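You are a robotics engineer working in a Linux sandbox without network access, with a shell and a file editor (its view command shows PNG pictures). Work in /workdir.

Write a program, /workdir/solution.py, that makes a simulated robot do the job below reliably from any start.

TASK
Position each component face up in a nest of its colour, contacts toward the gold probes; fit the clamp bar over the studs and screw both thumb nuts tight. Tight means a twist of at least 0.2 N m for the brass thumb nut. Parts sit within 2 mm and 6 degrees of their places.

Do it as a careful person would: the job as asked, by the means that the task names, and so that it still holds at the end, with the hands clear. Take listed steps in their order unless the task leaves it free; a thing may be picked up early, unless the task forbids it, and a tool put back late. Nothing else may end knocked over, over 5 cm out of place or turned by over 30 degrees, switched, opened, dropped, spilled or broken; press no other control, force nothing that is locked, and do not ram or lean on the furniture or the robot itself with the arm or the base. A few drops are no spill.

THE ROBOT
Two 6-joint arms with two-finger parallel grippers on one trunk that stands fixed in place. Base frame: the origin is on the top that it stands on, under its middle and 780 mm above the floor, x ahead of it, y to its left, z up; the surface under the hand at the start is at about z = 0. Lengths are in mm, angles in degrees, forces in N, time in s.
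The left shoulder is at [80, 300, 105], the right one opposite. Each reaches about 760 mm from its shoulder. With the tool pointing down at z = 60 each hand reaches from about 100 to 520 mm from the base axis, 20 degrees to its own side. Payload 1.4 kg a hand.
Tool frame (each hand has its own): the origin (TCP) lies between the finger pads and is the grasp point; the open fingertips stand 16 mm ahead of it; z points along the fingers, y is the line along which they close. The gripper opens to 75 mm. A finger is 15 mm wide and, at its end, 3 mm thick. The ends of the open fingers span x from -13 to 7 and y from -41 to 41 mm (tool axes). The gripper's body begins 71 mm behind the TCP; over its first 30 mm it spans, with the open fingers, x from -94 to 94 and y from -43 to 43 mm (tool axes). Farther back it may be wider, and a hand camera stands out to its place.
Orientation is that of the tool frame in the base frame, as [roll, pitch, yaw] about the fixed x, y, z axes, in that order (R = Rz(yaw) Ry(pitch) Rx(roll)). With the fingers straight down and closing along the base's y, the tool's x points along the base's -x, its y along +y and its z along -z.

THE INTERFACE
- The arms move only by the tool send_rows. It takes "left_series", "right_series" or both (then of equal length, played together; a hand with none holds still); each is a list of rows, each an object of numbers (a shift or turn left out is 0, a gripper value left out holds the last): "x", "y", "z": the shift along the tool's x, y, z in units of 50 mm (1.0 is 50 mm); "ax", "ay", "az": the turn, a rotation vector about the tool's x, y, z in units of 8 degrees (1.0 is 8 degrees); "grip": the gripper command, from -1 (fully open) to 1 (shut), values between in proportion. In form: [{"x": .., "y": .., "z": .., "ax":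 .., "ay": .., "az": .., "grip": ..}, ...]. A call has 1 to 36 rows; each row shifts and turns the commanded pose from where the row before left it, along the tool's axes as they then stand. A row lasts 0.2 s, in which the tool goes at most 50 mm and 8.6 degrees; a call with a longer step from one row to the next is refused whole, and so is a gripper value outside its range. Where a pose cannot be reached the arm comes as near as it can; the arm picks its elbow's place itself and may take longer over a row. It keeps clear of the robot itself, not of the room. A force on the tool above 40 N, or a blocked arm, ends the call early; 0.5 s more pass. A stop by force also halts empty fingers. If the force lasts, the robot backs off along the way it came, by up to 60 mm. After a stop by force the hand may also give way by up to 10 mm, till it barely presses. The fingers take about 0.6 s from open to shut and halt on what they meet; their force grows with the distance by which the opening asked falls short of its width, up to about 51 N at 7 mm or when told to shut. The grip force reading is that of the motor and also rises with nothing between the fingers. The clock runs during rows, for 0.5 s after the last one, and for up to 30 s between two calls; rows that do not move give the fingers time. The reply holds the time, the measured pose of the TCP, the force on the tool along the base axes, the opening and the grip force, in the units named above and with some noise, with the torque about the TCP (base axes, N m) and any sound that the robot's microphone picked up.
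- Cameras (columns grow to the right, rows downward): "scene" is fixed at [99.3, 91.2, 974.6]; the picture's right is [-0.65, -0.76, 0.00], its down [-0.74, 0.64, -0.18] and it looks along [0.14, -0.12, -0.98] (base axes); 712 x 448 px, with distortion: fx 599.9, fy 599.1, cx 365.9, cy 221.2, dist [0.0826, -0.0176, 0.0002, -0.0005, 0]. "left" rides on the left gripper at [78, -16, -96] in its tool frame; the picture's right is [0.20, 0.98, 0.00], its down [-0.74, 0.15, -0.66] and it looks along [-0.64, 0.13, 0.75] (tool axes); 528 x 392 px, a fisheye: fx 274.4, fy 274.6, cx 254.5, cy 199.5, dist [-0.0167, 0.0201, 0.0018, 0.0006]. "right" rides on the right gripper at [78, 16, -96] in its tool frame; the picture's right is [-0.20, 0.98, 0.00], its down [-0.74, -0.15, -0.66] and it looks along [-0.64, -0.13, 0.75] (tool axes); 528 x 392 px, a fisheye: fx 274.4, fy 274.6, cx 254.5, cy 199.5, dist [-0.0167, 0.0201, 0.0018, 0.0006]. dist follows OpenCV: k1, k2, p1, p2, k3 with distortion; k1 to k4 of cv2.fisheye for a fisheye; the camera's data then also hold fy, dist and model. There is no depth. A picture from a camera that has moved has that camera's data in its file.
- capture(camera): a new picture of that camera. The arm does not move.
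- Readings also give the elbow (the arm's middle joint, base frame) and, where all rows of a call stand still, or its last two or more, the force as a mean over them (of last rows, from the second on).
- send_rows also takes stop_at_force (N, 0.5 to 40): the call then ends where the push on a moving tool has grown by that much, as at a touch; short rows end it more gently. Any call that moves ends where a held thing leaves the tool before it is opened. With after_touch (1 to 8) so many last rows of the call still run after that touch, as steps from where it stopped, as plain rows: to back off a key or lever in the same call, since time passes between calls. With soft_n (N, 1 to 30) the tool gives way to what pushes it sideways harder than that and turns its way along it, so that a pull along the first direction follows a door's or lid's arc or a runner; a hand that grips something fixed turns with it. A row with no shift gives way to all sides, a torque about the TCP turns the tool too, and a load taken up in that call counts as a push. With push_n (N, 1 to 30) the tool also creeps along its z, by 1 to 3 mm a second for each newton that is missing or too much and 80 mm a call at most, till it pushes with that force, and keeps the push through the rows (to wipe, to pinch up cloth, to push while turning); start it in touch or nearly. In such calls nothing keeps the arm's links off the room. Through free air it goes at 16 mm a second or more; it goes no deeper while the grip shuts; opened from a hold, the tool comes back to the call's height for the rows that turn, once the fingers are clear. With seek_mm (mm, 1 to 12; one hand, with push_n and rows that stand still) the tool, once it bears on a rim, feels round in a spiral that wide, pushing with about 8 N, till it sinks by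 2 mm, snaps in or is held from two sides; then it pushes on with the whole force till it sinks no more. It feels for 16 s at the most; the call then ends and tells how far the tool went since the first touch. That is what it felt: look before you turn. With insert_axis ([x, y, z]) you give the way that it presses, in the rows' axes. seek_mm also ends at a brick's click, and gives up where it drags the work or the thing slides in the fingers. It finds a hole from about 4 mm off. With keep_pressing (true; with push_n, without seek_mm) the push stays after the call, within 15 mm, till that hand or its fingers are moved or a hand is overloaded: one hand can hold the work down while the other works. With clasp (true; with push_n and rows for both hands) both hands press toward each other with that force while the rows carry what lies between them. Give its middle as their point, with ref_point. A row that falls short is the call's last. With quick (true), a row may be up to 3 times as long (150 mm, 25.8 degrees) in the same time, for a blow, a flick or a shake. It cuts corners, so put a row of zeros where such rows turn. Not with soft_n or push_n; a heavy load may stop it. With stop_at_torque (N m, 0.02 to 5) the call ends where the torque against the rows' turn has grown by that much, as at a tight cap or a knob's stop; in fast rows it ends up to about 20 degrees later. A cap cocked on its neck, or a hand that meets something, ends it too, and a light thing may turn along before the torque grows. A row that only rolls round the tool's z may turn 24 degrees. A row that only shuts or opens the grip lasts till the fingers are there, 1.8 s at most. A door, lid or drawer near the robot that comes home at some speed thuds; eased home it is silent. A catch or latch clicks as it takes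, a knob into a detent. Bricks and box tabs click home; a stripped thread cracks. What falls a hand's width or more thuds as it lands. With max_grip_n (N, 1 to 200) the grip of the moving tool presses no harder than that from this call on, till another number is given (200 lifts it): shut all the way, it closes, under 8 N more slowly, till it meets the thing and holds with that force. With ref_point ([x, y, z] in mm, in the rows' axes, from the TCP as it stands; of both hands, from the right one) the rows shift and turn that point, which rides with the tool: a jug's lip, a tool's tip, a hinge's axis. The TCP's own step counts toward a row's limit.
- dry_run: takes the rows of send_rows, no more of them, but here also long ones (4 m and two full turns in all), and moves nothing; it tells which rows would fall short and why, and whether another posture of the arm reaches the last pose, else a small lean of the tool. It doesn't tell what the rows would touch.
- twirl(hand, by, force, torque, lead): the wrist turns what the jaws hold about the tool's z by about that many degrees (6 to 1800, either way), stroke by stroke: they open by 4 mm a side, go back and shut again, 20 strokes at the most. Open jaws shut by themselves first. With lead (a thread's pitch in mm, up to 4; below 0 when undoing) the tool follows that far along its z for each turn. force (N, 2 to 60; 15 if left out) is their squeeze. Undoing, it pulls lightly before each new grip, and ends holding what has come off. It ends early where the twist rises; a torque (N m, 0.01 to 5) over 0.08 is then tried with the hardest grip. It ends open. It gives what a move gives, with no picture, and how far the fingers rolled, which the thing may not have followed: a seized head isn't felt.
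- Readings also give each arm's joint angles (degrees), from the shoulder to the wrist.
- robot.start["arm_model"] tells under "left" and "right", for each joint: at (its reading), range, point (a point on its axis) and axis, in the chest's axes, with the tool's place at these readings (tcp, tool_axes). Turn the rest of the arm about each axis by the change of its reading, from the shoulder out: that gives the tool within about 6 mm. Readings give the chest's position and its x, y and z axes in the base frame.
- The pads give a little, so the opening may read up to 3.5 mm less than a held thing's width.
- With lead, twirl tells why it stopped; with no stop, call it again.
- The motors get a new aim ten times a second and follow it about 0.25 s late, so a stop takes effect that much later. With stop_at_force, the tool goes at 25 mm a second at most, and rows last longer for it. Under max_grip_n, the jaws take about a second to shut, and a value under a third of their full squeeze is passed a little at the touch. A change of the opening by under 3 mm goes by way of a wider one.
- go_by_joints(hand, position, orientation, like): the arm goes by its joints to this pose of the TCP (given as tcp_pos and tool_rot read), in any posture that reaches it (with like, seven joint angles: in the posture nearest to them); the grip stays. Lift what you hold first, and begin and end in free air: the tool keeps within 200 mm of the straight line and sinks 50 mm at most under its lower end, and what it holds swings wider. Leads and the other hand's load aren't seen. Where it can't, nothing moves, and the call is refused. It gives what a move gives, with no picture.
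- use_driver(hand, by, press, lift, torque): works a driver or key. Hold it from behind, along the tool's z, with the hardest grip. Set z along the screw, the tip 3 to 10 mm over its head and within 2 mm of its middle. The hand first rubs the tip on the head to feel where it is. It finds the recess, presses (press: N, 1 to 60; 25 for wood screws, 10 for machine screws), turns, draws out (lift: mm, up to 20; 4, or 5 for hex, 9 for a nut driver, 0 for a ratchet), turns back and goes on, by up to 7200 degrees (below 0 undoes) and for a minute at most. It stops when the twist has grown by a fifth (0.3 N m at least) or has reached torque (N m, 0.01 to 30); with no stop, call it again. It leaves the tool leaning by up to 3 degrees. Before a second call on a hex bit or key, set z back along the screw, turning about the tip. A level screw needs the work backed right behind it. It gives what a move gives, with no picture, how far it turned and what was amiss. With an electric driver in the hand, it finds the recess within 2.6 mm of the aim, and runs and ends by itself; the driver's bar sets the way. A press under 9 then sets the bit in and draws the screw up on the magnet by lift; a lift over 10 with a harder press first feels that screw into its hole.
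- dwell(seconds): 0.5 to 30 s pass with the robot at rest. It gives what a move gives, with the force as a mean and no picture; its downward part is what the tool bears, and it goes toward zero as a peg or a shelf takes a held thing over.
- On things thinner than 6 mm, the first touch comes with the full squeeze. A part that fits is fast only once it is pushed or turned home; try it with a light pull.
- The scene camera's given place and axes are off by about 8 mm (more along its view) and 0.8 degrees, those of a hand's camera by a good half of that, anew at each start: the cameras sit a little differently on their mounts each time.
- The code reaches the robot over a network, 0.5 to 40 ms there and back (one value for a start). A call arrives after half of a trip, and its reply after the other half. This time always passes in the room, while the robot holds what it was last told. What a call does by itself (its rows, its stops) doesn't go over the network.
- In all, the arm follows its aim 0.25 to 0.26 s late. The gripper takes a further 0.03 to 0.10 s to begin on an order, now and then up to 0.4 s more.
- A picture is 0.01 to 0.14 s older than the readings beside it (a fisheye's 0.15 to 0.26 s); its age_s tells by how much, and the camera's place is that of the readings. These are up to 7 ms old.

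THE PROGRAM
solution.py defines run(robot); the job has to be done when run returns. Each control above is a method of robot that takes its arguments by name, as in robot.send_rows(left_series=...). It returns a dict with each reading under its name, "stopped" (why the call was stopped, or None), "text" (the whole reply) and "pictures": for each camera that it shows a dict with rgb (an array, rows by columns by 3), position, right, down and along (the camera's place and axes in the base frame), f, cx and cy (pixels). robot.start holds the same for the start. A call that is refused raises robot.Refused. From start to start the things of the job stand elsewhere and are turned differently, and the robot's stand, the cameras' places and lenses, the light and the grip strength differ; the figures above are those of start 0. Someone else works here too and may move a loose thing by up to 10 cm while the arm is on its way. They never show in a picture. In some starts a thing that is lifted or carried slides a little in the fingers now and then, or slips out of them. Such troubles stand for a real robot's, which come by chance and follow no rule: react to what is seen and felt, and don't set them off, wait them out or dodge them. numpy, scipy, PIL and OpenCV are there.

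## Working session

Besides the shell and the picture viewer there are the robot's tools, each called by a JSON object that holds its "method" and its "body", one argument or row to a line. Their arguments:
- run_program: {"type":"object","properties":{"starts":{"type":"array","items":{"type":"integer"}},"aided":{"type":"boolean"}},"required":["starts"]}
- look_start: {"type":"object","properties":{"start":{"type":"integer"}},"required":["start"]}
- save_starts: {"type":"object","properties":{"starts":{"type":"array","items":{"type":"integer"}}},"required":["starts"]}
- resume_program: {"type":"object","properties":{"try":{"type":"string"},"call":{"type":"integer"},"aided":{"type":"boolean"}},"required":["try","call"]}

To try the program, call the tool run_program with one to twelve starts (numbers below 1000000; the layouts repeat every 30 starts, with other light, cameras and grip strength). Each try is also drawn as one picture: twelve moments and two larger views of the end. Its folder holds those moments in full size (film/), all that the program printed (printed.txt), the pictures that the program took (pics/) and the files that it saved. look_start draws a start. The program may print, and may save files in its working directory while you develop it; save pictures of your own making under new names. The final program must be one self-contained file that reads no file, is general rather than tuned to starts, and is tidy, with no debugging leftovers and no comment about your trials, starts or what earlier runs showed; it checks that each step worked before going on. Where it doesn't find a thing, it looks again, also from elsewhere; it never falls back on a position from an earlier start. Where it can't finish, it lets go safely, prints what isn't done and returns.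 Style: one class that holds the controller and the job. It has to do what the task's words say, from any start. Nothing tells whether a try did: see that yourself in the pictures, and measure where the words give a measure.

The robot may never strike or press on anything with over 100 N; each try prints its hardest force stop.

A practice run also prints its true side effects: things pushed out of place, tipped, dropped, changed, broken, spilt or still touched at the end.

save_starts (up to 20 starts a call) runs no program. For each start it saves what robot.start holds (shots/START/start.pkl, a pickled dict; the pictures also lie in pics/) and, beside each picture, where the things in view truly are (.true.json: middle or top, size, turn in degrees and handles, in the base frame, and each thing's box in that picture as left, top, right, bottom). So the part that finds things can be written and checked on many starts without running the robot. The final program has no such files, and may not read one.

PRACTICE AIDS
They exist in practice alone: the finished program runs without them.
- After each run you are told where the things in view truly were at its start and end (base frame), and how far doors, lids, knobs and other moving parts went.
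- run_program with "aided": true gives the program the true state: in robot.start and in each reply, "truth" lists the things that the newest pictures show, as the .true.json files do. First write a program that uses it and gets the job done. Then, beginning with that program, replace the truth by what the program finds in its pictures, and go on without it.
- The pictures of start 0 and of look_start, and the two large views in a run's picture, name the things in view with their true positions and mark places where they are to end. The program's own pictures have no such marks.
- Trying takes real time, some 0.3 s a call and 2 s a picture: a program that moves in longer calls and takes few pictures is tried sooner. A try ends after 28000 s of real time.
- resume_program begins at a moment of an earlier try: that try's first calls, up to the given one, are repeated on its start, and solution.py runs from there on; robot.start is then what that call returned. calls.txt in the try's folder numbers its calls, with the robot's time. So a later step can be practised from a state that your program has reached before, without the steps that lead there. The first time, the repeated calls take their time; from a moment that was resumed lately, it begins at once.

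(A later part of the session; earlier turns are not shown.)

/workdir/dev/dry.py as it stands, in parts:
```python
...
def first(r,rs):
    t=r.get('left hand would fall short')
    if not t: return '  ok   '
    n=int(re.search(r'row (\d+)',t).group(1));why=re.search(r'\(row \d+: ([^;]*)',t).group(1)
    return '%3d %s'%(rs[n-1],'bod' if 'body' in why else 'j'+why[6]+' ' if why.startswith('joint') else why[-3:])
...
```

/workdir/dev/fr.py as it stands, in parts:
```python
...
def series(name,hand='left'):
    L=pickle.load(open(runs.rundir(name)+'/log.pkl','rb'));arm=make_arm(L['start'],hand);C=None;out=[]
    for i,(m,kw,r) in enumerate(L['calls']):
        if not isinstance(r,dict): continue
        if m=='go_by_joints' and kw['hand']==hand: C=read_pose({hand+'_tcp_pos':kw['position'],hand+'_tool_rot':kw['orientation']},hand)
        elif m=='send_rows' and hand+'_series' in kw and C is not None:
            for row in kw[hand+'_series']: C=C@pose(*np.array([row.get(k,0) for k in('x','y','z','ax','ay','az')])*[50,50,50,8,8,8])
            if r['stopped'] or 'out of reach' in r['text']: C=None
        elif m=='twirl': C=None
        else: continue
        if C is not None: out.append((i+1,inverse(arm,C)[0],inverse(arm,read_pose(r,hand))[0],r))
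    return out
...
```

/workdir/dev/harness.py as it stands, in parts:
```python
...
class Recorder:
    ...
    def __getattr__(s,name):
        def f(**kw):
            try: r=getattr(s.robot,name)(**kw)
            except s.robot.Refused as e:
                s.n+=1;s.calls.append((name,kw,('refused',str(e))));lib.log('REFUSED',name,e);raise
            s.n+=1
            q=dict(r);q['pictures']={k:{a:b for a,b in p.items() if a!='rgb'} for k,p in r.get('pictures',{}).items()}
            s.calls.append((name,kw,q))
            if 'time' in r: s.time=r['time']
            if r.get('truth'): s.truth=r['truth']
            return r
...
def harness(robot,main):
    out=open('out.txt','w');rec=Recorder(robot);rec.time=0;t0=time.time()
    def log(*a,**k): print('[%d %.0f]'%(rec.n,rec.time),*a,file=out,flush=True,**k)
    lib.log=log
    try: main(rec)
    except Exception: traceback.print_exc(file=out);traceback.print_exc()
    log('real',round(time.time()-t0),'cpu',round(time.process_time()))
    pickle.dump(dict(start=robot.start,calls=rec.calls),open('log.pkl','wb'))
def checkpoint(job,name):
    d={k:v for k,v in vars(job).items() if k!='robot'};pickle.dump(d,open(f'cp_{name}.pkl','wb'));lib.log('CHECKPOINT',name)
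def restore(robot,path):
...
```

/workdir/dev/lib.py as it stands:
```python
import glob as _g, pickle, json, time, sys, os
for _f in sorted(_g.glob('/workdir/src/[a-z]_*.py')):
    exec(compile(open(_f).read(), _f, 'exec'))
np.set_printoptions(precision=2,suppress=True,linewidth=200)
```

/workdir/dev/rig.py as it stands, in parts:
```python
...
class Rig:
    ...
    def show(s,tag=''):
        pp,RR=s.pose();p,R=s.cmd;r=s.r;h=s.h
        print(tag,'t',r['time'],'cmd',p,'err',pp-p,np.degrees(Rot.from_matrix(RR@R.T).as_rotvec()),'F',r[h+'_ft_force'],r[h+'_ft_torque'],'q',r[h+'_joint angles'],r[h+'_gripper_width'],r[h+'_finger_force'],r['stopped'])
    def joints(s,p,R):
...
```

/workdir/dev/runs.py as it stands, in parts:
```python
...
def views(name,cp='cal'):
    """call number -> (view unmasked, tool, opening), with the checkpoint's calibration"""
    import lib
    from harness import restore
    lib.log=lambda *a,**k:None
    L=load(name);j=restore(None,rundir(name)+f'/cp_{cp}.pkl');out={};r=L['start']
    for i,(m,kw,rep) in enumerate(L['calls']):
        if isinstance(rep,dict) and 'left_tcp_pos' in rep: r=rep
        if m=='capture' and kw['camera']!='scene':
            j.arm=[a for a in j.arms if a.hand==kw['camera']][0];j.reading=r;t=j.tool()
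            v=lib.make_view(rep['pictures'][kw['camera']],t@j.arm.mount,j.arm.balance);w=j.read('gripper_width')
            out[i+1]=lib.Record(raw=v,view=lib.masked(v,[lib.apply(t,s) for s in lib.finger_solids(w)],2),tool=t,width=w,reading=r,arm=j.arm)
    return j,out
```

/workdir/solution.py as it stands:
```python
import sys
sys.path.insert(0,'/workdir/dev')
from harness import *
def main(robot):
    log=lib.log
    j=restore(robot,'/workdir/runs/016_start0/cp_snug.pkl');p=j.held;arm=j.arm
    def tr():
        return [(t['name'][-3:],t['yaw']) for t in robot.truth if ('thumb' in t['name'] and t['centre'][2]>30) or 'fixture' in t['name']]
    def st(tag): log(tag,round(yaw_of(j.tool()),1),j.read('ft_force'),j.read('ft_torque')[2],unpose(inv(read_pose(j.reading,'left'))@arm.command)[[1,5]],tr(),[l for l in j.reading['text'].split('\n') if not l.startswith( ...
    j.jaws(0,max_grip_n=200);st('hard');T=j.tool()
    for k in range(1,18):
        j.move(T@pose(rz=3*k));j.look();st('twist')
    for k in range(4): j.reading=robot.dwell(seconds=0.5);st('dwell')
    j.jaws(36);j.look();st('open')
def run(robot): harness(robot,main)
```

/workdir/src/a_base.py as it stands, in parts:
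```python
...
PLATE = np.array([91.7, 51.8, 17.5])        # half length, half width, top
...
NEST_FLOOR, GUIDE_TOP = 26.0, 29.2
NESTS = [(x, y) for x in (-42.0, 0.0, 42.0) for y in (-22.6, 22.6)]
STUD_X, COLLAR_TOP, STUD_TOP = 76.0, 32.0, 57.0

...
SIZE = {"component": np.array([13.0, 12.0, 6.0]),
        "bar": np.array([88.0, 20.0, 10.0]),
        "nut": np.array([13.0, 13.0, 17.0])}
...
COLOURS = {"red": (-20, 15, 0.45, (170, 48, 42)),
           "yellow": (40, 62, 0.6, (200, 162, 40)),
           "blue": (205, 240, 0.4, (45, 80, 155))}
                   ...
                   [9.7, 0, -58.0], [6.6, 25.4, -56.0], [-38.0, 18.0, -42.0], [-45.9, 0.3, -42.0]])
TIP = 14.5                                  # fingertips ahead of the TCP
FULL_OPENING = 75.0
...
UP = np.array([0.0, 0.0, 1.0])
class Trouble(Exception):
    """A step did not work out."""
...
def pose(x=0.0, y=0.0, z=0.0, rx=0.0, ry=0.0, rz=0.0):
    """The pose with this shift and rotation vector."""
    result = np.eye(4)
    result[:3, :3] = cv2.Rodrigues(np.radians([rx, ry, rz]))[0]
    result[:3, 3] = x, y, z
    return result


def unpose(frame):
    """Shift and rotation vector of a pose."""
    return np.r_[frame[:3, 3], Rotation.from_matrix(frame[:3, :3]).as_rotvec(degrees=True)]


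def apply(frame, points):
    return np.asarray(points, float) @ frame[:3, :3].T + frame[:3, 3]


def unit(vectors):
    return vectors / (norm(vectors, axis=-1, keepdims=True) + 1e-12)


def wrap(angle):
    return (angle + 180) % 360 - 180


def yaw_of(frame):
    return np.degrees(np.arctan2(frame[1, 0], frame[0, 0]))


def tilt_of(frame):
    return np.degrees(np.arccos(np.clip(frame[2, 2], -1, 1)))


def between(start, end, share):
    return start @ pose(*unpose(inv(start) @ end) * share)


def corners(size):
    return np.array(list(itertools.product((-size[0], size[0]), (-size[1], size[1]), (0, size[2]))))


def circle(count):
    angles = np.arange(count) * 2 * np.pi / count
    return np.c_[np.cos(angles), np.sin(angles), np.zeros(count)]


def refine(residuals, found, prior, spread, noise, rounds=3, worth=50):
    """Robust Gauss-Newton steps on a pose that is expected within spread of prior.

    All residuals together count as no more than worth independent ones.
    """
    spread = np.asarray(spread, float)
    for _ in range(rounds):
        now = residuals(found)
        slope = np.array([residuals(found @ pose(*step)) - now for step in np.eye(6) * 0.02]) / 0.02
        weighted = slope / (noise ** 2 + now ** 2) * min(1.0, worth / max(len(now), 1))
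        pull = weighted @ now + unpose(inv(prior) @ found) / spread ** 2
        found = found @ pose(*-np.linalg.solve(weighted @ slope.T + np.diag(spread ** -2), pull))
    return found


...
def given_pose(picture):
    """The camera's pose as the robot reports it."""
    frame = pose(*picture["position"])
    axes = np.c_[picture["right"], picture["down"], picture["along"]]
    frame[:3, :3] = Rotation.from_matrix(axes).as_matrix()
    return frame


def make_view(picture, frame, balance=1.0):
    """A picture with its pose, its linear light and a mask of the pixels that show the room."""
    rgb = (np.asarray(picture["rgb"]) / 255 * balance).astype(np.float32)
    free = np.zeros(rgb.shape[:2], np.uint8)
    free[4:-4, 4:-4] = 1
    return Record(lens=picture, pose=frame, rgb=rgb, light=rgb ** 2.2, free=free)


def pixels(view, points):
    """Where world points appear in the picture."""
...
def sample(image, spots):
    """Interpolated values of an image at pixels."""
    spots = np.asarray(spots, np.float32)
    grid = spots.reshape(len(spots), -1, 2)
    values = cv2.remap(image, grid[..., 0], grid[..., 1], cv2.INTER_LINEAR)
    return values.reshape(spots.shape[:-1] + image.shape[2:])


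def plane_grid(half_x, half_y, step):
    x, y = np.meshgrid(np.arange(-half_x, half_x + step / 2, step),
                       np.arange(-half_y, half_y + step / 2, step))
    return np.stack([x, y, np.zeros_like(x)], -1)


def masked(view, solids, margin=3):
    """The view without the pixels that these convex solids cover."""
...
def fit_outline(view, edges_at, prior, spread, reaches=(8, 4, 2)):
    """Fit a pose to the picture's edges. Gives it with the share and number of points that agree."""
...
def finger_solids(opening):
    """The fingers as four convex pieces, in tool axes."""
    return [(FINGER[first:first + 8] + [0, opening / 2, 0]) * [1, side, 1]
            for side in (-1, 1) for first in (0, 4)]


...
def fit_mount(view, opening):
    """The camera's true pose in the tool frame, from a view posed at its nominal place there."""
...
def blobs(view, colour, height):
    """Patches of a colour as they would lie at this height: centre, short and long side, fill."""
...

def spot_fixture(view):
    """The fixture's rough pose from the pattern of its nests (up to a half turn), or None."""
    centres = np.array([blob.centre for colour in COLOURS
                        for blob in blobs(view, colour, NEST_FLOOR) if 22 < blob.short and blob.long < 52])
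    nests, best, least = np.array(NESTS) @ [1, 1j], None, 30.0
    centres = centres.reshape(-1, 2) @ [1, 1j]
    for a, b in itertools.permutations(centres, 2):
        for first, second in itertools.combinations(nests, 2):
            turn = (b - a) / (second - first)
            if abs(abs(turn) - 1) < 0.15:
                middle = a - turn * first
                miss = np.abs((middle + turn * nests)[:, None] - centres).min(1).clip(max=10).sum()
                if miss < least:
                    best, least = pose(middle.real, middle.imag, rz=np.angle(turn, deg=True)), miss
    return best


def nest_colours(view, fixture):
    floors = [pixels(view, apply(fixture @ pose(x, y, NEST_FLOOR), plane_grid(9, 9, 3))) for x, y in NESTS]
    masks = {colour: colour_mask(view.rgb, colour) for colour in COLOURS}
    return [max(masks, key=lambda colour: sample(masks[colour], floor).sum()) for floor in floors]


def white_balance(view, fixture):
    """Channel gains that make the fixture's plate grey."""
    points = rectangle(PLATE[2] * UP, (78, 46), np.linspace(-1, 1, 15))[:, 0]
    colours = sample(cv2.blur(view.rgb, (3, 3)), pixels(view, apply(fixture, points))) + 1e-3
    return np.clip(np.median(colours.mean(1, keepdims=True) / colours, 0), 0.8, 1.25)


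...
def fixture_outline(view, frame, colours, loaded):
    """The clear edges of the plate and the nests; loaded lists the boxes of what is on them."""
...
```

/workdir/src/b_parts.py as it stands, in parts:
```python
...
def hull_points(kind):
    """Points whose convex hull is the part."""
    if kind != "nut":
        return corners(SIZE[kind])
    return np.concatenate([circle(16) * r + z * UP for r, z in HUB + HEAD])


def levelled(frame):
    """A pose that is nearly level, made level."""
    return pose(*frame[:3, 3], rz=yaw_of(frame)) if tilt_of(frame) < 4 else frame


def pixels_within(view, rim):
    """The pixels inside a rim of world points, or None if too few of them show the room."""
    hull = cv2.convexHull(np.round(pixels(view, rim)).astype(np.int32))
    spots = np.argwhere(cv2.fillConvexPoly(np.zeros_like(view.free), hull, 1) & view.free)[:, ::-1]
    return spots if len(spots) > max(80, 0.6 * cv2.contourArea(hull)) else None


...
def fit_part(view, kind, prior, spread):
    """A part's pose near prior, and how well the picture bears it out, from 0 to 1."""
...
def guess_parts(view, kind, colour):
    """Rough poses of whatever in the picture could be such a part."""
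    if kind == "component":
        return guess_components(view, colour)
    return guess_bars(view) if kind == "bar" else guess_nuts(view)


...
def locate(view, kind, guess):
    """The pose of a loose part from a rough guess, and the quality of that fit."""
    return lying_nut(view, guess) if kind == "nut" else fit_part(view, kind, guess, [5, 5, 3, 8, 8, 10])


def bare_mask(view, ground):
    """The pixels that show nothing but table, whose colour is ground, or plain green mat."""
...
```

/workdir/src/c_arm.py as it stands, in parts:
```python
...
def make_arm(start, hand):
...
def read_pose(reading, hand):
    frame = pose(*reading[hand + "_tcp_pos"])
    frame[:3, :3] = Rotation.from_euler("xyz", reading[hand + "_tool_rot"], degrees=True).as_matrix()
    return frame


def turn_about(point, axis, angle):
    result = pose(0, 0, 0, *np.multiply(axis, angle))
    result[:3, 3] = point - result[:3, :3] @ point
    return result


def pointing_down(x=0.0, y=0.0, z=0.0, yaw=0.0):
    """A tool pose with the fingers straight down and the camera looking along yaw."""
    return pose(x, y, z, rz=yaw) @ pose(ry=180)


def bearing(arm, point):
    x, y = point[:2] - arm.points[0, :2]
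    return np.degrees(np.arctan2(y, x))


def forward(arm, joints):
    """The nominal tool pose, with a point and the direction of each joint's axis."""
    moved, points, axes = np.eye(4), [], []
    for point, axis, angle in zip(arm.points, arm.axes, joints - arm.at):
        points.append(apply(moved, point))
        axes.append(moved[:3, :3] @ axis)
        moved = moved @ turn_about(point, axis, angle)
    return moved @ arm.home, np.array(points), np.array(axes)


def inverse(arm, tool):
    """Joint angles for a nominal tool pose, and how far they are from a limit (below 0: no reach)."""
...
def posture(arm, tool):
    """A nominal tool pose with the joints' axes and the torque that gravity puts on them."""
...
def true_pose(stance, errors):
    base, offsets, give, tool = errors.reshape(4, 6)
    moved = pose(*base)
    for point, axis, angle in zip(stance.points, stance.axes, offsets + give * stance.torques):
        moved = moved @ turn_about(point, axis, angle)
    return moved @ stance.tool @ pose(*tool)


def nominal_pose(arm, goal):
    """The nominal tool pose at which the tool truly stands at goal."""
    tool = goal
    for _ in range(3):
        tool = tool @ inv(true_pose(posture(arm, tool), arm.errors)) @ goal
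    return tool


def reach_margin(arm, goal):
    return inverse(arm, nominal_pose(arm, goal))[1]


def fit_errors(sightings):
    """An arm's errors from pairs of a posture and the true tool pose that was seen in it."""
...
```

{"method": "resume_program", "body": {
  "try": "016_start0",
  "call": 154,
  "aided": true
}}

```text
start 0: the program ran to its end; ended at 320 s after 41 calls; force stops 0; side effects: none; picture: runs/017_start0/film.png
truly, at the start (base frame, mm): test fixture middle [195.0, -64.0, 28.0], turned -155.0 degrees; red component middle [162.0, 88.0, 7.0], turned -66.0 degrees; blue component middle [266.0, 123.0, 7.0], turned 92.0 degrees; yellow component middle [419.0, 104.0, 3.0], turned -121.0 degrees; blue component middle [282.0, 189.0, 7.0], turned 135.0 degrees; yellow component middle [335.0, -41.0, 3.0], turned 7.0 degrees; red component middle [343.0, 32.0, 3.0], turned 76.0 degrees; clamp bar middle [340.0, 148.0, 9.0], turned -90.0 degrees; brass thumb nut middle [209.0, 194.0, 13.0], turned 56.0 degrees; brass thumb nut middle [163.0, 253.0, 9.0], turned 4.0 degrees; second near bristle tuft middle [414.0, -238.0, 115.0], turned to -0.0 degrees (shut 0.0, open 50.0); finished component middle [308.0, -375.0, 27.0], turned -89.0 degrees; second near bristle tips middle [414.0, -238.0, 147.0], slid to -0.0 (shut 0.0, open 28.0); finished component middle [351.0, -375.0, 27.0], turned -90.0 degrees; parts scale tare button middle [464.0, 345.0, 19.0], slid to -0.0 (shut 0.0, open 2.0); good bin middle [310.0, 310.0, 30.0], turned -88.0 degrees
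truly, at the end (base frame, mm): test fixture middle [195.0, -64.0, 28.0], turned -155.0 degrees; red component middle [162.0, 88.0, 7.0], turned -66.0 degrees; blue component middle [266.0, 123.0, 7.0], turned 92.0 degrees; yellow component middle [419.0, 104.0, 3.0], turned -121.0 degrees; blue component middle [282.0, 189.0, 7.0], turned 135.0 degrees; yellow component middle [335.0, -41.0, 3.0], turned 7.0 degrees; red component middle [343.0, 32.0, 3.0], turned 76.0 degrees; clamp bar middle [194.0, -63.0, 38.0], turned -155.0 degrees; brass thumb nut middle [264.0, -31.0, 51.0], turned -40.0 degrees; brass thumb nut middle [163.0, 253.0, 9.0], turned 4.0 degrees; raw component middle [418.0, -15.0, 7.0], turned -89.0 degrees; raw component middle [418.0, -67.0, 7.0], turned -83.0 degrees; raw component middle [418.0, 37.0, 7.0], turned -83.0 degrees; parts mat middle [250.0, 148.0, 2.0], turned -90.0 degrees; parts tray middle [450.0, -15.0, 6.0], turned -90.0 degrees; wire lead middle [442.0, 31.0, 4.0], turned -83.0 degrees
truly, parts that move: second near bristle tuft turns from 0 (shut) to 50 (open) degrees: -0 at the start, -0 to -0 on the way, -0 at the end; second near bristle tips slides from 0 (shut) to 28 (open) mm: -0 at the start, -0 to -0 on the way, -0 at the end; parts scale tare button slides from 0 (shut) to 2 (open) mm: -0 at the start, -0 to -0 on the way, -0 at the end
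```

```bash
cd /workdir && cut -c1-250 runs/017_start0/out.txt
```

```text
[1 297] hard 111.4 [-1.0, 2.7, 1.0] -0.03 [0.6  0.01] [('ure', -155.0), ('nut', -17.0)] ["left joints allow a turn about the tool's z of: [110.0, -130.0]"]
[3 298] twist 110.7 [0.2, 0.2, -0.4] 0.14 [0.05 2.3 ] [('ure', -155.0), ('nut', -18.0)] ["left joints allow a turn about the tool's z of: [110.0, -130.0]"]
[5 300] twist 108.1 [2.4, -3.9, 2.2] 0.15 [0.05 2.7 ] [('ure', -155.0), ('nut', -20.0)] ["left joints allow a turn about the tool's z of: [110.0, -130.0]"]
[7 300] twist 105.5 [0.4, -2.8, -0.4] 0.34 [-0.23  3.1 ] [('ure', -155.0), ('nut', -23.0)] ["left joints allow a turn about the tool's z of: [100.0, -140.0]"]
[9 302] twist 102.7 [0.8, -0.7, 0.3] 0.29 [0.07 3.3 ] [('ure', -155.0), ('nut', -26.0)] ["left joints allow a turn about the tool's z of: [100.0, -140.0]"]
[11 302] twist 100.1 [-0.6, 0.4, 0.1] 0.32 [0.03 3.71] [('ure', -155.0), ('nut', -28.0)] ["left joints allow a turn about the tool's z of: [100.0, -140.0]"]
[13 304] twist 97.3 [-0.4, -2.2, 0.9] 0.41 [0.14 3.91] [('ure', -155.0), ('nut', -31.0)] ["left joints allow a turn about the tool's z of: [90.0, -140.0]"]
[15 304] twist 94.8 [0.6, -1.8, 1.2] 0.43 [0.13 4.41] [('ure', -155.0), ('nut', -33.0)] ["left joints allow a turn about the tool's z of: [90.0, -150.0]"]
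[17 306] twist 92.2 [0.3, -3.1, 0.8] 0.5 [0.23 4.81] [('ure', -155.0), ('nut', -36.0)] ["left joints allow a turn about the tool's z of: [90.0, -150.0]"]
[19 306] twist 89.7 [-1.2, -1.4, 0.4] 0.55 [0.31 5.32] [('ure', -155.0), ('nut', -38.0)] ["left joints allow a turn about the tool's z of: [80.0, -150.0]"]
[21 308] twist 86.2 [-3.5, 2.8, 0.3] 0.54 [0.81 4.82] [('ure', -155.0), ('nut', -38.0)] ["left joints allow a turn about the tool's z of: [80.0, -160.0]"]
[23 308] twist 82.7 [-1.3, -1.2, 1.2] 0.46 [0.52 4.32] [('ure', -155.0), ('nut', -39.0)] ["left joints allow a turn about the tool's z of: [80.0, -160.0]"]
[25 310] twist 79.4 [-1.0, -1.9, 1.1] 0.38 [0.5  4.03] [('ure', -155.0), ('nut', -39.0)] ["left joints allow a turn about the tool's z of: [80.0, -160.0]"]
[27 310] twist 76.2 [0.3, -2.9, 1.7] 0.35 [0.46 3.83] [('ure', -155.0), ('nut', -39.0)] ["left joints allow a turn about the tool's z of: [70.0, -170.0]"]
[29 312] twist 72.6 [1.5, -1.2, 1.4] 0.28 [0.56 3.24] [('ure', -155.0), ('nut', -39.0)] ["left joints allow a turn about the tool's z of: [70.0, -170.0]"]
[31 312] twist 69.2 [1.7, -1.8, 1.4] 0.21 [0.57 2.84] [('ure', -155.0), ('nut', -39.0)] ["left joints allow a turn about the tool's z of: [70.0, -170.0]"]
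[33 314] twist 66.2 [0.6, -1.0, 0.9] 0.24 [0.67 2.75] [('ure', -155.0), ('nut', -39.0)] ["left joints allow a turn about the tool's z of: [60.0, -170.0]"]
[35 314] twist 63.9 [0.9, -1.6, 2.6] 0.35 [0.63 3.45] [('ure', -155.0), ('nut', -40.0)] ["left joints allow a turn about the tool's z of: [60.0, -180.0]"]
[36 316] dwell 63.7 [1.2, -1.4, 0.4] 0.29 [0.63 3.25] [('ure', -155.0), ('nut', -40.0)] []
[37 317] dwell 63.6 [0.5, -1.7, 1.1] 0.27 [0.63 3.15] [('ure', -155.0), ('nut', -40.0)] []
[38 318] dwell 63.5 [1.3, -1.0, 2.2] 0.28 [0.62 3.05] [('ure', -155.0), ('nut', -40.0)] []
[39 319] dwell 63.4 [1.4, -1.6, 1.8] 0.29 [0.62 2.95] [('ure', -155.0), ('nut', -40.0)] []
[41 320] open 61.7 [1.5, -1.0, 1.8] 0.06 [0.1  1.25] [('ure', -155.0), ('nut', -40.0)] ["left joints allow a turn about the tool's z of: [60.0, -180.0]"]
[41 320] real 43 cpu 1
```

```bash
cd /workdir && cp -r src dev/src_v1 && python3 - <<'EOF'
p='src/a_base.py';s=open(p).read()
s=s.replace("76.0, 32.0, 57.0","76.0, 32.6, 57.0")
a=s.index("def spot_fixture");b=s.index("    for a, b in itertools.permutations(centres")
s=s[:a]+'''def spot_fixture(view, near=None, covered=False):
    """The fixture's rough pose from the pattern of its nests, or None.

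    Of the two poses that fit, it is the one turned more like near. Covered means that the bar is on.
    """
    centres = np.array([blob.centre for colour in COLOURS for blob in blobs(view, colour, NEST_FLOOR)
                        if blob.short > (12 if covered else 22) and 25 < blob.long < 52])
    nests, best, least = np.array(NESTS) @ [1, 1.28j if covered else 1j], None, 30.0
    centres = centres.reshape(-1, 2) @ [1, 1j]
'''+s[b:]
s=s.replace('''rz=np.angle(turn, deg=True)), miss
    return best''','''rz=np.angle(turn, deg=True)), miss
    if best is not None and near is not None and abs(yaw_of(inv(near) @ best)) > 90:
        return best @ pose(rz=180)
    return best''')
s=s.replace('''TIP = 14.5 ''','''BODY = np.array([94.0, 43.0, -71.0])        # half sizes of the gripper's body, and where it begins
TIP = 14.5 ''')
s=s.replace('''def refine(''','''def longest_run(values, test):
    """The longest stretch of consecutive values that pass a test."""
    return max((list(run) for passed, run in itertools.groupby(values, test) if passed), key=len, default=[])


def refine(''')
open(p,'w').write(s)

p='src/b_parts.py';s=open(p).read()
a=s.index("def levelled");b=s.index("def pixels_within")
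s=s[:a]+'''def at_rest(view, kind, frame):
    """A loose part's fitted pose, made level if it nearly is, and drawn nearer if it is in the table."""
    frame = pose(*frame[:3, 3], rz=yaw_of(frame)) if tilt_of(frame) < 4 else frame
    sight = view.pose[:3, 3] - frame[:3, 3]
    sunk = max(0.0, -2.0 - apply(frame, hull_points(kind))[:, 2].min())
    return pose(*sight * sunk / sight[2]) @ frame


'''+s[b:]
open(p,'w').write(s)
EOF
cat > src/d_job.py <<'EOF'


# -------------------------------------------------------------------------------- the job

CLEAR = 74.0                                # fingers and load travel above this height
NEAREST = 155.0                             # and no nearer than this to the arm's base
MOST_LEAN = 24.0                            # of the tool near the table
MOST_LEAD = np.array([7, 7, 10, 2.5, 2.5, 2.5])     # of the commanded pose over a blocked tool
SNUG, TIGHT, FIRM = 0.16, 0.29, 0.4         # twists as read, in N m, with room for the joints' friction
ATTEMPTS = 6
# For each kind of part: the height of the fingertips above its underside, the quality of a fit
# that counts as seeing it, how far above its place it meets the guides or studs, and the heights
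# above its place down to which it is pressed in turn.
GRIP_HEIGHT = {"component": 2.0, "bar": 2.5, "nut": 7.5}
SURE = {"component": 0.85, "bar": 0.6, "nut": 0.85}
ENTRY = {"component": GUIDE_TOP - NEST_FLOOR, "bar": STUD_TOP - COLLAR_TOP,
         "nut": STUD_TOP - COLLAR_TOP - SIZE["bar"][2]}
STAGES = {"component": [0.8], "bar": [20.5, 11.0, 1.0], "nut": [9.5]}


class Job:
    """Drives the arms, one at a time, through the whole job."""

    def __init__(self, robot):
        self.robot = robot
        self.reading = robot.start
        self.arms = [make_arm(robot.start, hand) for hand in ("left", "right")]
        self.arm = self.arms[0]
        self.scene = None                   # the latest view of the scene camera
        self.ground = None                  # the table's colour
        self.fixture = None
        self.colours = []                   # of the nests
        self.held = None                    # the part in the hand
        self.fitted = []                    # the parts that are in their places
        self.barred = set()                 # the finishes in which an arm would meet the robot

    # ---- moving

    def read(self, name):
        return self.reading[f"{self.arm.hand}_{name}"]

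    def tool(self):
        """The true pose of the tool at work."""
        return true_pose(posture(self.arm, read_pose(self.reading, self.arm.hand)), self.arm.errors)

    def rows(self, poses, stride, turn=8.4):
        """Rows that lead the commanded pose through these nominal poses."""
        rows, start = [], self.arm.command
        for end in poses:
            whole = unpose(inv(start) @ end)
            count = int(max(norm(whole[:3]) / stride, norm(whole[3:]) / turn)) + 1
            way = [between(start, end, share) for share in np.linspace(0, 1, count + 1)]
            for before, after in zip(way, way[1:]):
                step = unpose(inv(before) @ after) / [50, 50, 50, 8, 8, 8]
                rows.append(dict(zip(("x", "y", "z", "ax", "ay", "az"), step.round(7).tolist())))
            start = end
        return rows

    def play(self, poses, stride=30.0, opening=None, **options):
        """Go through nominal poses and come to rest. Tells whether nothing cut that short."""
        arm = self.arm
        rows = self.rows(list(poses) + [poses[-1]], stride)
        if opening is not None:
            rows[0]["grip"] = float(np.clip(1 - 2 * opening / FULL_OPENING, -1, 1))
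        arm.command, arm.parked = poses[-1], False
        for first in range(0, len(rows), 36):
            self.reading = self.robot.send_rows(**{arm.hand + "_series": rows[first:first + 36]}, **options)
            if self.reading["stopped"] or "out of reach" in self.reading["text"]:
                log("STOP", self.reading["stopped"], [l for l in self.reading["text"].split("\n") if "reach" in l])  # dev
                arm.command, arm.in_step = read_pose(self.reading, arm.hand), False
                return False
        return True

    def jaws(self, opening, **options):
        self.play([self.arm.command], opening=opening, **options)

    def move(self, goal, **options):
        """Move the tool straight to a true pose."""
        return self.play([nominal_pose(self.arm, goal)], **options)

    def nudge(self, goal, gain=1.0, **options):
        """Shift the commanded pose by what the tool still lacks to a true pose."""
        now, wanted = read_pose(self.reading, self.arm.hand), nominal_pose(self.arm, goal)
        lead = unpose(inv(wanted) @ self.arm.command @ inv(now) @ between(now, wanted, gain))
        return self.play([wanted @ pose(*np.clip(lead, -MOST_LEAD, MOST_LEAD))], **options)

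    def settle(self, goal, within):
        """Work against the joints' friction until the tool stands at a true pose."""
        for _ in range(3):
            miss = unpose(inv(goal) @ self.tool())
            log("   settle", miss)  # dev
            if np.all(np.abs(miss) < within):
                break
            self.nudge(goal, 0.7)

    def hover(self, tool, clear=CLEAR):
        """The pose above a tool pose at which fingers and load are clear, leaning if reach needs it."""
        points = np.concatenate(finger_solids(FULL_OPENING))
        if self.held:
            points = np.r_[points, apply(self.held.in_hand, corners(SIZE[self.held.kind]))]
        outward, across = pose(rz=bearing(self.arm, tool[:3, 3]))[:3, :2].T
        for lean in range(0, 46, 3):
            above = turn_about(tool[:3, 3], across, -lean) @ tool
            above[:3, 3] += outward * max(0.0, NEAREST - distance(self.arm, tool[:3, 3]))
            above[2, 3] += max(0.0, clear - apply(above, points)[:, 2].min())
            if reach_margin(self.arm, above) > 2:
                return above
        raise Trouble("a place is out of reach")

    def rise(self):
        """Lift the hand clear of everything."""
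        now = self.tool()
        above = self.hover(now)
        if above[2, 3] > now[2, 3] + 4:
            upright = pose(z=min(25.0, above[2, 3] - now[2, 3])) @ now
            way = [upright, above] if reach_margin(self.arm, upright) > 1 else [above]
            self.play([nominal_pose(self.arm, frame) for frame in way], stride=20.0)
        if not self.arm.in_step:
            here = read_pose(self.reading, self.arm.hand)
            try:
                self.reading = self.robot.go_by_joints(hand=self.arm.hand, position=list(self.read("tcp_pos")),
                                                       orientation=list(self.read("tool_rot")))
                self.arm.command, self.arm.in_step = here, True
            except self.robot.Refused:
                log("go_by_joints refused")  # dev
                pass

    def route(self, goal):
        """Nominal poses along which all joints turn evenly to a true pose."""
        start, end = (inverse(self.arm, frame)[0] for frame in (self.arm.command, nominal_pose(self.arm, goal)))
        count = int(np.abs(end - start).max() / 16) + 1
        return [forward(self.arm, joints)[0] for joints in np.linspace(start, end, count + 1)[1:]]

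    def can_go(self, tool):
        """Whether the arm keeps clear of the robot on its way down to a true pose."""
        way = self.route(self.hover(tool)) + [nominal_pose(self.arm, tool)]
        reply = self.robot.dry_run(**{self.arm.hand + "_series": self.rows(way, 500, 60)})
        if "fall short" in reply["text"]: log("   dry", reply["text"][-150:])  # dev
        return "fall short" not in reply["text"]

    def travel(self, tool, clear=CLEAR, opening=FULL_OPENING):
        """Go to the hover pose above a tool pose; an empty hand opens on the way."""
        self.rise()
        way = self.route(self.hover(tool, clear))
        return self.play(way) if self.held else self.play(way, 45.0, opening)

    def park(self):
        base = self.arm.points[0]
        for yaw in (bearing(self.arm, self.tool()[:3, 3]), 75 * np.sign(base[1])):
            self.travel(pose(*base[:2], rz=yaw) @ pointing_down(210, 0, 125))
        self.arm.parked = True

    def use(self, arm):
        """Hand the work over to an arm, with the other one out of its way."""
        if arm is not self.arm and not self.arm.parked:
            self.park()
        self.arm = arm
        if not arm.calibrated:
            self.calibrate()

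    # ---- looking

    def look(self):
        """A view of the hand's camera, without the fingers."""
        arm, tool = self.arm, self.tool()
        picture = self.robot.capture(camera=arm.hand)["pictures"][arm.hand]
        view = make_view(picture, tool @ arm.mount, arm.balance)
        return masked(view, [apply(tool, solid) for solid in finger_solids(self.read("gripper_width"))], 2)

    def look_down_on(self, spot, turn=0.0):
        """A view of a spot, from the hand that is best placed for it."""
        self.use(min(self.arms, key=lambda arm: max(distance(arm, spot), 465) - (arm is self.arm)))
        above = pointing_down(min(distance(self.arm, spot), 450), 0, spot[2], turn)
        self.travel(pose(*self.arm.points[0, :2], rz=bearing(self.arm, spot)) @ above)
        return self.look()

    def look_at_scene(self):
        """Park both arms, take a new view of the scene camera and see where the fixture stands."""
        at_work = self.arm
        for self.arm in sorted(self.arms, key=lambda arm: arm is not at_work):
            if not self.arm.parked:
                self.park()
        self.arm = at_work
        picture = self.robot.capture(camera="scene")["pictures"]["scene"]
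        view = make_view(picture, given_pose(picture))
        spotted = spot_fixture(view, self.fixture, any(part.kind == "bar" for part in self.fitted))
        log("scene", None if spotted is None else unpose(spotted))  # dev
        if spotted is not None and (self.fixture is None or norm(unpose(inv(self.fixture) @ spotted)) > 6):
            self.fixture = spotted
        if self.fixture is None:
            raise Trouble("the fixture was not found")
        self.scene = make_view(picture, view.pose, white_balance(view, self.fixture))
        near_table = pixels(view, plane_grid(80, 250, 10) + [130, 0, 0])
        self.ground = np.median(sample(self.scene.rgb, near_table), (0, 1))
        self.colours = self.colours or nest_colours(self.scene, self.fixture)

    def fit_fixture(self, view, prior, spread, reaches):
        loaded = [np.sort(apply(part.place, corners(SIZE[part.kind])), 0)[[0, -1]] for part in self.fitted]
        return fit_outline(view, lambda frame: fixture_outline(view, frame, self.colours, loaded),
                           prior, spread, reaches)

    def calibrate(self):
        """Find the errors of the arm at work and its camera's mount from views of the fixture."""
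        arm, shots = self.arm, []
        toward = pose(*arm.points[0, :2], rz=bearing(arm, self.fixture[:3, 3]))
        reach = min(distance(arm, self.fixture[:3, 3]), 420.0)
        for short, yaw, sideways, forwards in ((0, 95, 0, 0), (90, 80, 0, 0), (0, 45, 12, 0), (70, 10, 0, -12),
                                               (0, -10, 0, 0), (0, -45, -12, 0), (90, -80, 0, 0), (0, -95, 0, 0)):
            over = toward @ pointing_down(max(reach - short, 170.0), 0, 0, yaw)
            self.travel(over @ pose(35, rx=sideways, ry=forwards), 90.0)
            shots.append((posture(arm, read_pose(self.reading, arm.hand)), self.look()))
        mean = {**shots[0][1].lens, "rgb": np.mean([view.lens["rgb"] for _, view in shots], 0)}
        arm.mount, share = fit_mount(make_view(mean, arm.mount), self.read("gripper_width"))
        log("mount", unpose(arm.mount), share)  # dev
        sightings, balances = [], []
        for stance, view in shots:
            rough = spot_fixture(view, self.fixture, any(part.kind == "bar" for part in self.fitted))
            if rough is not None:
                found, share, count = self.fit_fixture(view, rough, [15, 15, 15, 5, 5, 5], (12, 8, 4, 2))
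                log(" cal", unpose(inv(self.fixture) @ found), share, count)  # dev
                if share > 0.7 and count > 60:
                    sightings.append((stance, self.fixture @ inv(found) @ view.pose @ inv(arm.mount)))
                    balances.append(white_balance(view, found))
        if len(sightings) < 4:
            raise Trouble("the hand's camera did not show the fixture clearly")
        arm.errors, arm.calibrated = fit_errors(sightings), True
        arm.balance = arm.balance * np.median(balances, 0)
        log("errors", arm.hand, len(sightings), arm.errors, np.abs([unpose(inv(b) @ true_pose(a, arm.errors)) for a, b in sightings]).max(0))  # dev
        mark(self, "cal")  # dev

    def seen_fixture(self, view):
        """Where the fixture lies in this view, which makes up for what calibration left over."""
        if self.held:
            view = masked(view, [apply(self.tool() @ self.held.in_hand, corners(SIZE[self.held.kind]))])
        found, share, count = self.fit_fixture(view, self.fixture, [1.5, 1.5, 1.5, 0.5, 0.5, 0.5], (7, 4, 2))
        if share < 0.85:
            found, share, count = self.fit_fixture(view, self.fixture, [8, 8, 3, 1, 1, 4], (14, 8, 4, 2))
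        log("   fixture", unpose(inv(self.fixture) @ found), round(share, 2), count)  # dev
        if share < 0.6:
            raise Trouble("the fixture is not where it was")
        if norm(unpose(inv(self.fixture) @ found)[[0, 1, 5]]) > 5:
            self.fixture = pose(*found[:2, 3], rz=yaw_of(found))
        return found

    def visible(self, view, part):
        """The poses of the loose parts like this one in a view of the hand's camera."""
        found = []
        for guess in guess_parts(view, part.kind, part.colour) + [part.pose] * (part.pose is not None):
            if norm((guess - view.pose)[:2, 3]) > 220:
                continue
            frame, quality = locate(view, part.kind, guess)
            log("   cand", unpose(frame), round(quality, 2))  # dev
            if quality > SURE[part.kind] and not any(norm((self.fixture @ other.place - frame)[:2, 3]) < 10
                                                     for other in self.fitted if other.kind == part.kind):
                found.append(at_rest(view, part.kind, frame))
        return found

    def lookouts(self, part):
        """Spots worth a look for a part: where it was last, what the scene shows, then everywhere."""
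        if part.pose is not None:
            yield part.pose[:3, 3]
        for fresh in (False, True):
            if fresh:
                self.look_at_scene()
            guesses = [fit_part(self.scene, part.kind, guess, [4, 4, 1, 1, 1, 8])
                       for guess in guess_parts(self.scene, part.kind, part.colour)
                       if np.any(np.abs(apply(inv(self.fixture), guess[:3, 3])[:2]) > PLATE[:2])]
            log("  scene guesses", [(g[:2, 3].round().tolist(), round(float(q), 2)) for g, q in guesses])  # dev
            for guess, quality in sorted(guesses, key=lambda pair: -pair[1]):
                if fresh or quality > 0.6:
                    yield guess[:3, 3]
        for x, y in itertools.product((330, 180), range(-200, 601, 160)):
            yield np.array([x, y, 0.0])

    def find(self, part):
        """Look for a loose part of the right kind and colour. Notes its pose and gives the view."""
        for spot in self.lookouts(part):
            if min(distance(arm, spot) for arm in self.arms) > 540:
                continue
            view = self.look_down_on(spot)
            log("  lookout", spot, self.arm.hand)  # dev
            found = self.visible(view, part)
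            if found:
                part.pose = min(found, key=lambda frame: norm(frame[:3, 3] - spot))
                return view
        raise Trouble("it was not found")

    # ---- planning

    def grasps(self, kind, leans=(0,), twists=(0,), shifts=(0,)):
        """The ways to hold a part, each with the tool's pose in the part's frame.

        A twisted grasp or one shifted aside is for parts that lie too near the robot for any other.
        """
        toward_camera = 15.0 if kind == "bar" else -1.0
        return [Record(yaw=yaw, awkward=abs(lean) / 3 + abs(twist) + abs(shift) / 2,
                       dbg=(yaw, lean, twist, shift),  # dev
                       opening=2 * SIZE[kind][1] + 13 + 0.4 * abs(twist) + 2 * abs(shift),
                       tool=pointing_down(0, 0, GRIP_HEIGHT[kind] + 3, yaw + twist)
                       @ pose(toward_camera, shift, ry=lean) @ pose(z=3 - TIP))
                for yaw in range(0, 360, 30 if kind == "nut" else 180)
                for lean, twist, shift in itertools.product(leans, twists, shifts)]

    def finishes(self, part):
        """The arms and upright grasps with which a part can be fitted, and the free place for each."""
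        places = [place for place in part.places if all(norm((place - other.place)[:3, 3]) > 1
                                                        for other in self.fitted)]
        found = []
        for arm, place, grasp in itertools.product(self.arms, places, self.grasps(part.kind)):
            tool = self.fixture @ place @ grasp.tool
            margin = min(reach_margin(arm, pose(z=height) @ tool) for height in (0, ENTRY[part.kind] + 10))
            key = (arm.hand, tool.round().tobytes())
            if margin > 3 and arm is self.arm and not self.can_go(tool):
                self.barred.add(key)
            if margin > 3 and key not in self.barred:
                found.append(Record(arm=arm, place=place, grasp=grasp, margin=min(margin, 20)))
        if not found:
            raise Trouble("its place is out of reach")
        return found

    def risk(self, tool, opening, sights):
        """How much of the gripper would stand low in room that no camera has seen to be free."""
        def in_doubt(points):
            points = apply(tool, points)
            hidden = np.all([sample(bare, pixels(view, points)) == 0 for view, bare in sights], 0)
            return np.mean(hidden & (points[..., 2] < CLEAR - 6))

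        fingers = np.concatenate([(solid[:, None] + solid) / 2 for solid in finger_solids(opening + 7)])
        return in_doubt(fingers) + 3 * in_doubt(plane_grid(BODY[0], BODY[1], 11) + BODY[2] * UP)

    def plan(self, part, view):
        """The best pick: an arm, a grasp, and the finish that suits them if there is one."""
        finishes = self.finishes(part)
        sights = [(each, bare_mask(each, self.ground)) for each in (view, self.scene)]
        for grasps in (self.grasps(part.kind, (0, -15, 15, -23, 23, -30, 30, -70, 70)),
                       self.grasps(part.kind, (0, -23, 23), (0, -20, 20), (0, -17, 17))):
            picks = []
            for arm, grasp in itertools.product(self.arms, grasps):
                tool = part.pose @ grasp.tool
                if 180 - tilt_of(tool) > MOST_LEAN or grasp.opening > FULL_OPENING + 5:
                    continue
                margin = min(reach_margin(arm, tool @ pose(z=-height)) for height in (0, 20))
                if margin < 2.5:
                    continue
                finish = max((each for each in finishes if each.arm is arm and not grasp.awkward
                              and (part.kind != "component" or each.grasp.yaw == grasp.yaw)),
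                             key=lambda each: each.margin, default=None)
                merit = (min(margin, 12) + (20 + finish.margin / 4 if finish else 0) + 8 * (arm is self.arm)
                         - grasp.awkward - 150 * self.risk(tool, grasp.opening, sights) - 60 * abs(tool[2, 1]))
                picks.append(Record(arm=arm, grasp=grasp, finish=finish, finishes=finishes, merit=merit))
                picks[-1].dbg = (arm.hand[0], *grasp.dbg, round(margin), round(float(self.risk(tool, grasp.opening, sights)), 2), finish and round(finish.margin), round(merit))  # dev
            log("  plan", [p.dbg for p in sorted(picks, key=lambda p: -p.merit)[:4]])  # dev
            for pick in sorted(picks, key=lambda each: -each.merit):
                if pick.arm is not self.arm or self.can_go(part.pose @ pick.grasp.tool):
                    log("  chosen", pick.dbg)  # dev
                    return pick
        raise Trouble("it lies where no hand can take it")

    def footprint(self, part, frame):
        """Points of the table that a part put down at this pose needs free, with the fingers."""
        length, width, _ = SIZE[part.kind]
        return apply(frame, plane_grid(length + 18, width + 24, 3))

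    def resting_tool(self, part, spot):
        """The tool pose that sets the held part down at a spot, as level as the tool may lean."""
        tool = spot @ inv(part.in_hand)
        excess = max(0.0, 180 - tilt_of(tool) - MOST_LEAN)
        tool = turn_about(spot[:3, 3], unit(np.cross(tool[:3, 2], -UP)), excess) @ tool
        return pose(z=-apply(tool @ part.in_hand, hull_points(part.kind))[:, 2].min()) @ tool

    def free_spots(self, part, finishes):
        """Bare places for the held part from which it can be taken for one of the finishes."""
        bare = bare_mask(self.scene, self.ground)
        middle = (self.tool()[:2, 3] + self.fixture[:2, 3] + [200, 0]) / 3
        grid = itertools.product(range(130, 400, 20), range(-240, 560, 20))
        for x, y in sorted(grid, key=lambda xy: norm(xy - middle)):
            if min(distance(arm, (x, y)) for arm in self.arms) < NEAREST + 15:
                continue
            choices = []
            for yaw in range(0, 360, 15 if part.kind == "bar" else 30):
                spot = pose(x, y, rz=yaw)
                if not sample(bare, pixels(self.scene, self.footprint(part, spot))).all():
                    continue
                tool = self.resting_tool(part, spot)
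                margin = reach_margin(self.arm, pose(z=20) @ tool)
                if margin > 6 and self.risk(tool, 2 * SIZE[part.kind][1], [(self.scene, bare)]) < 0.2 and (
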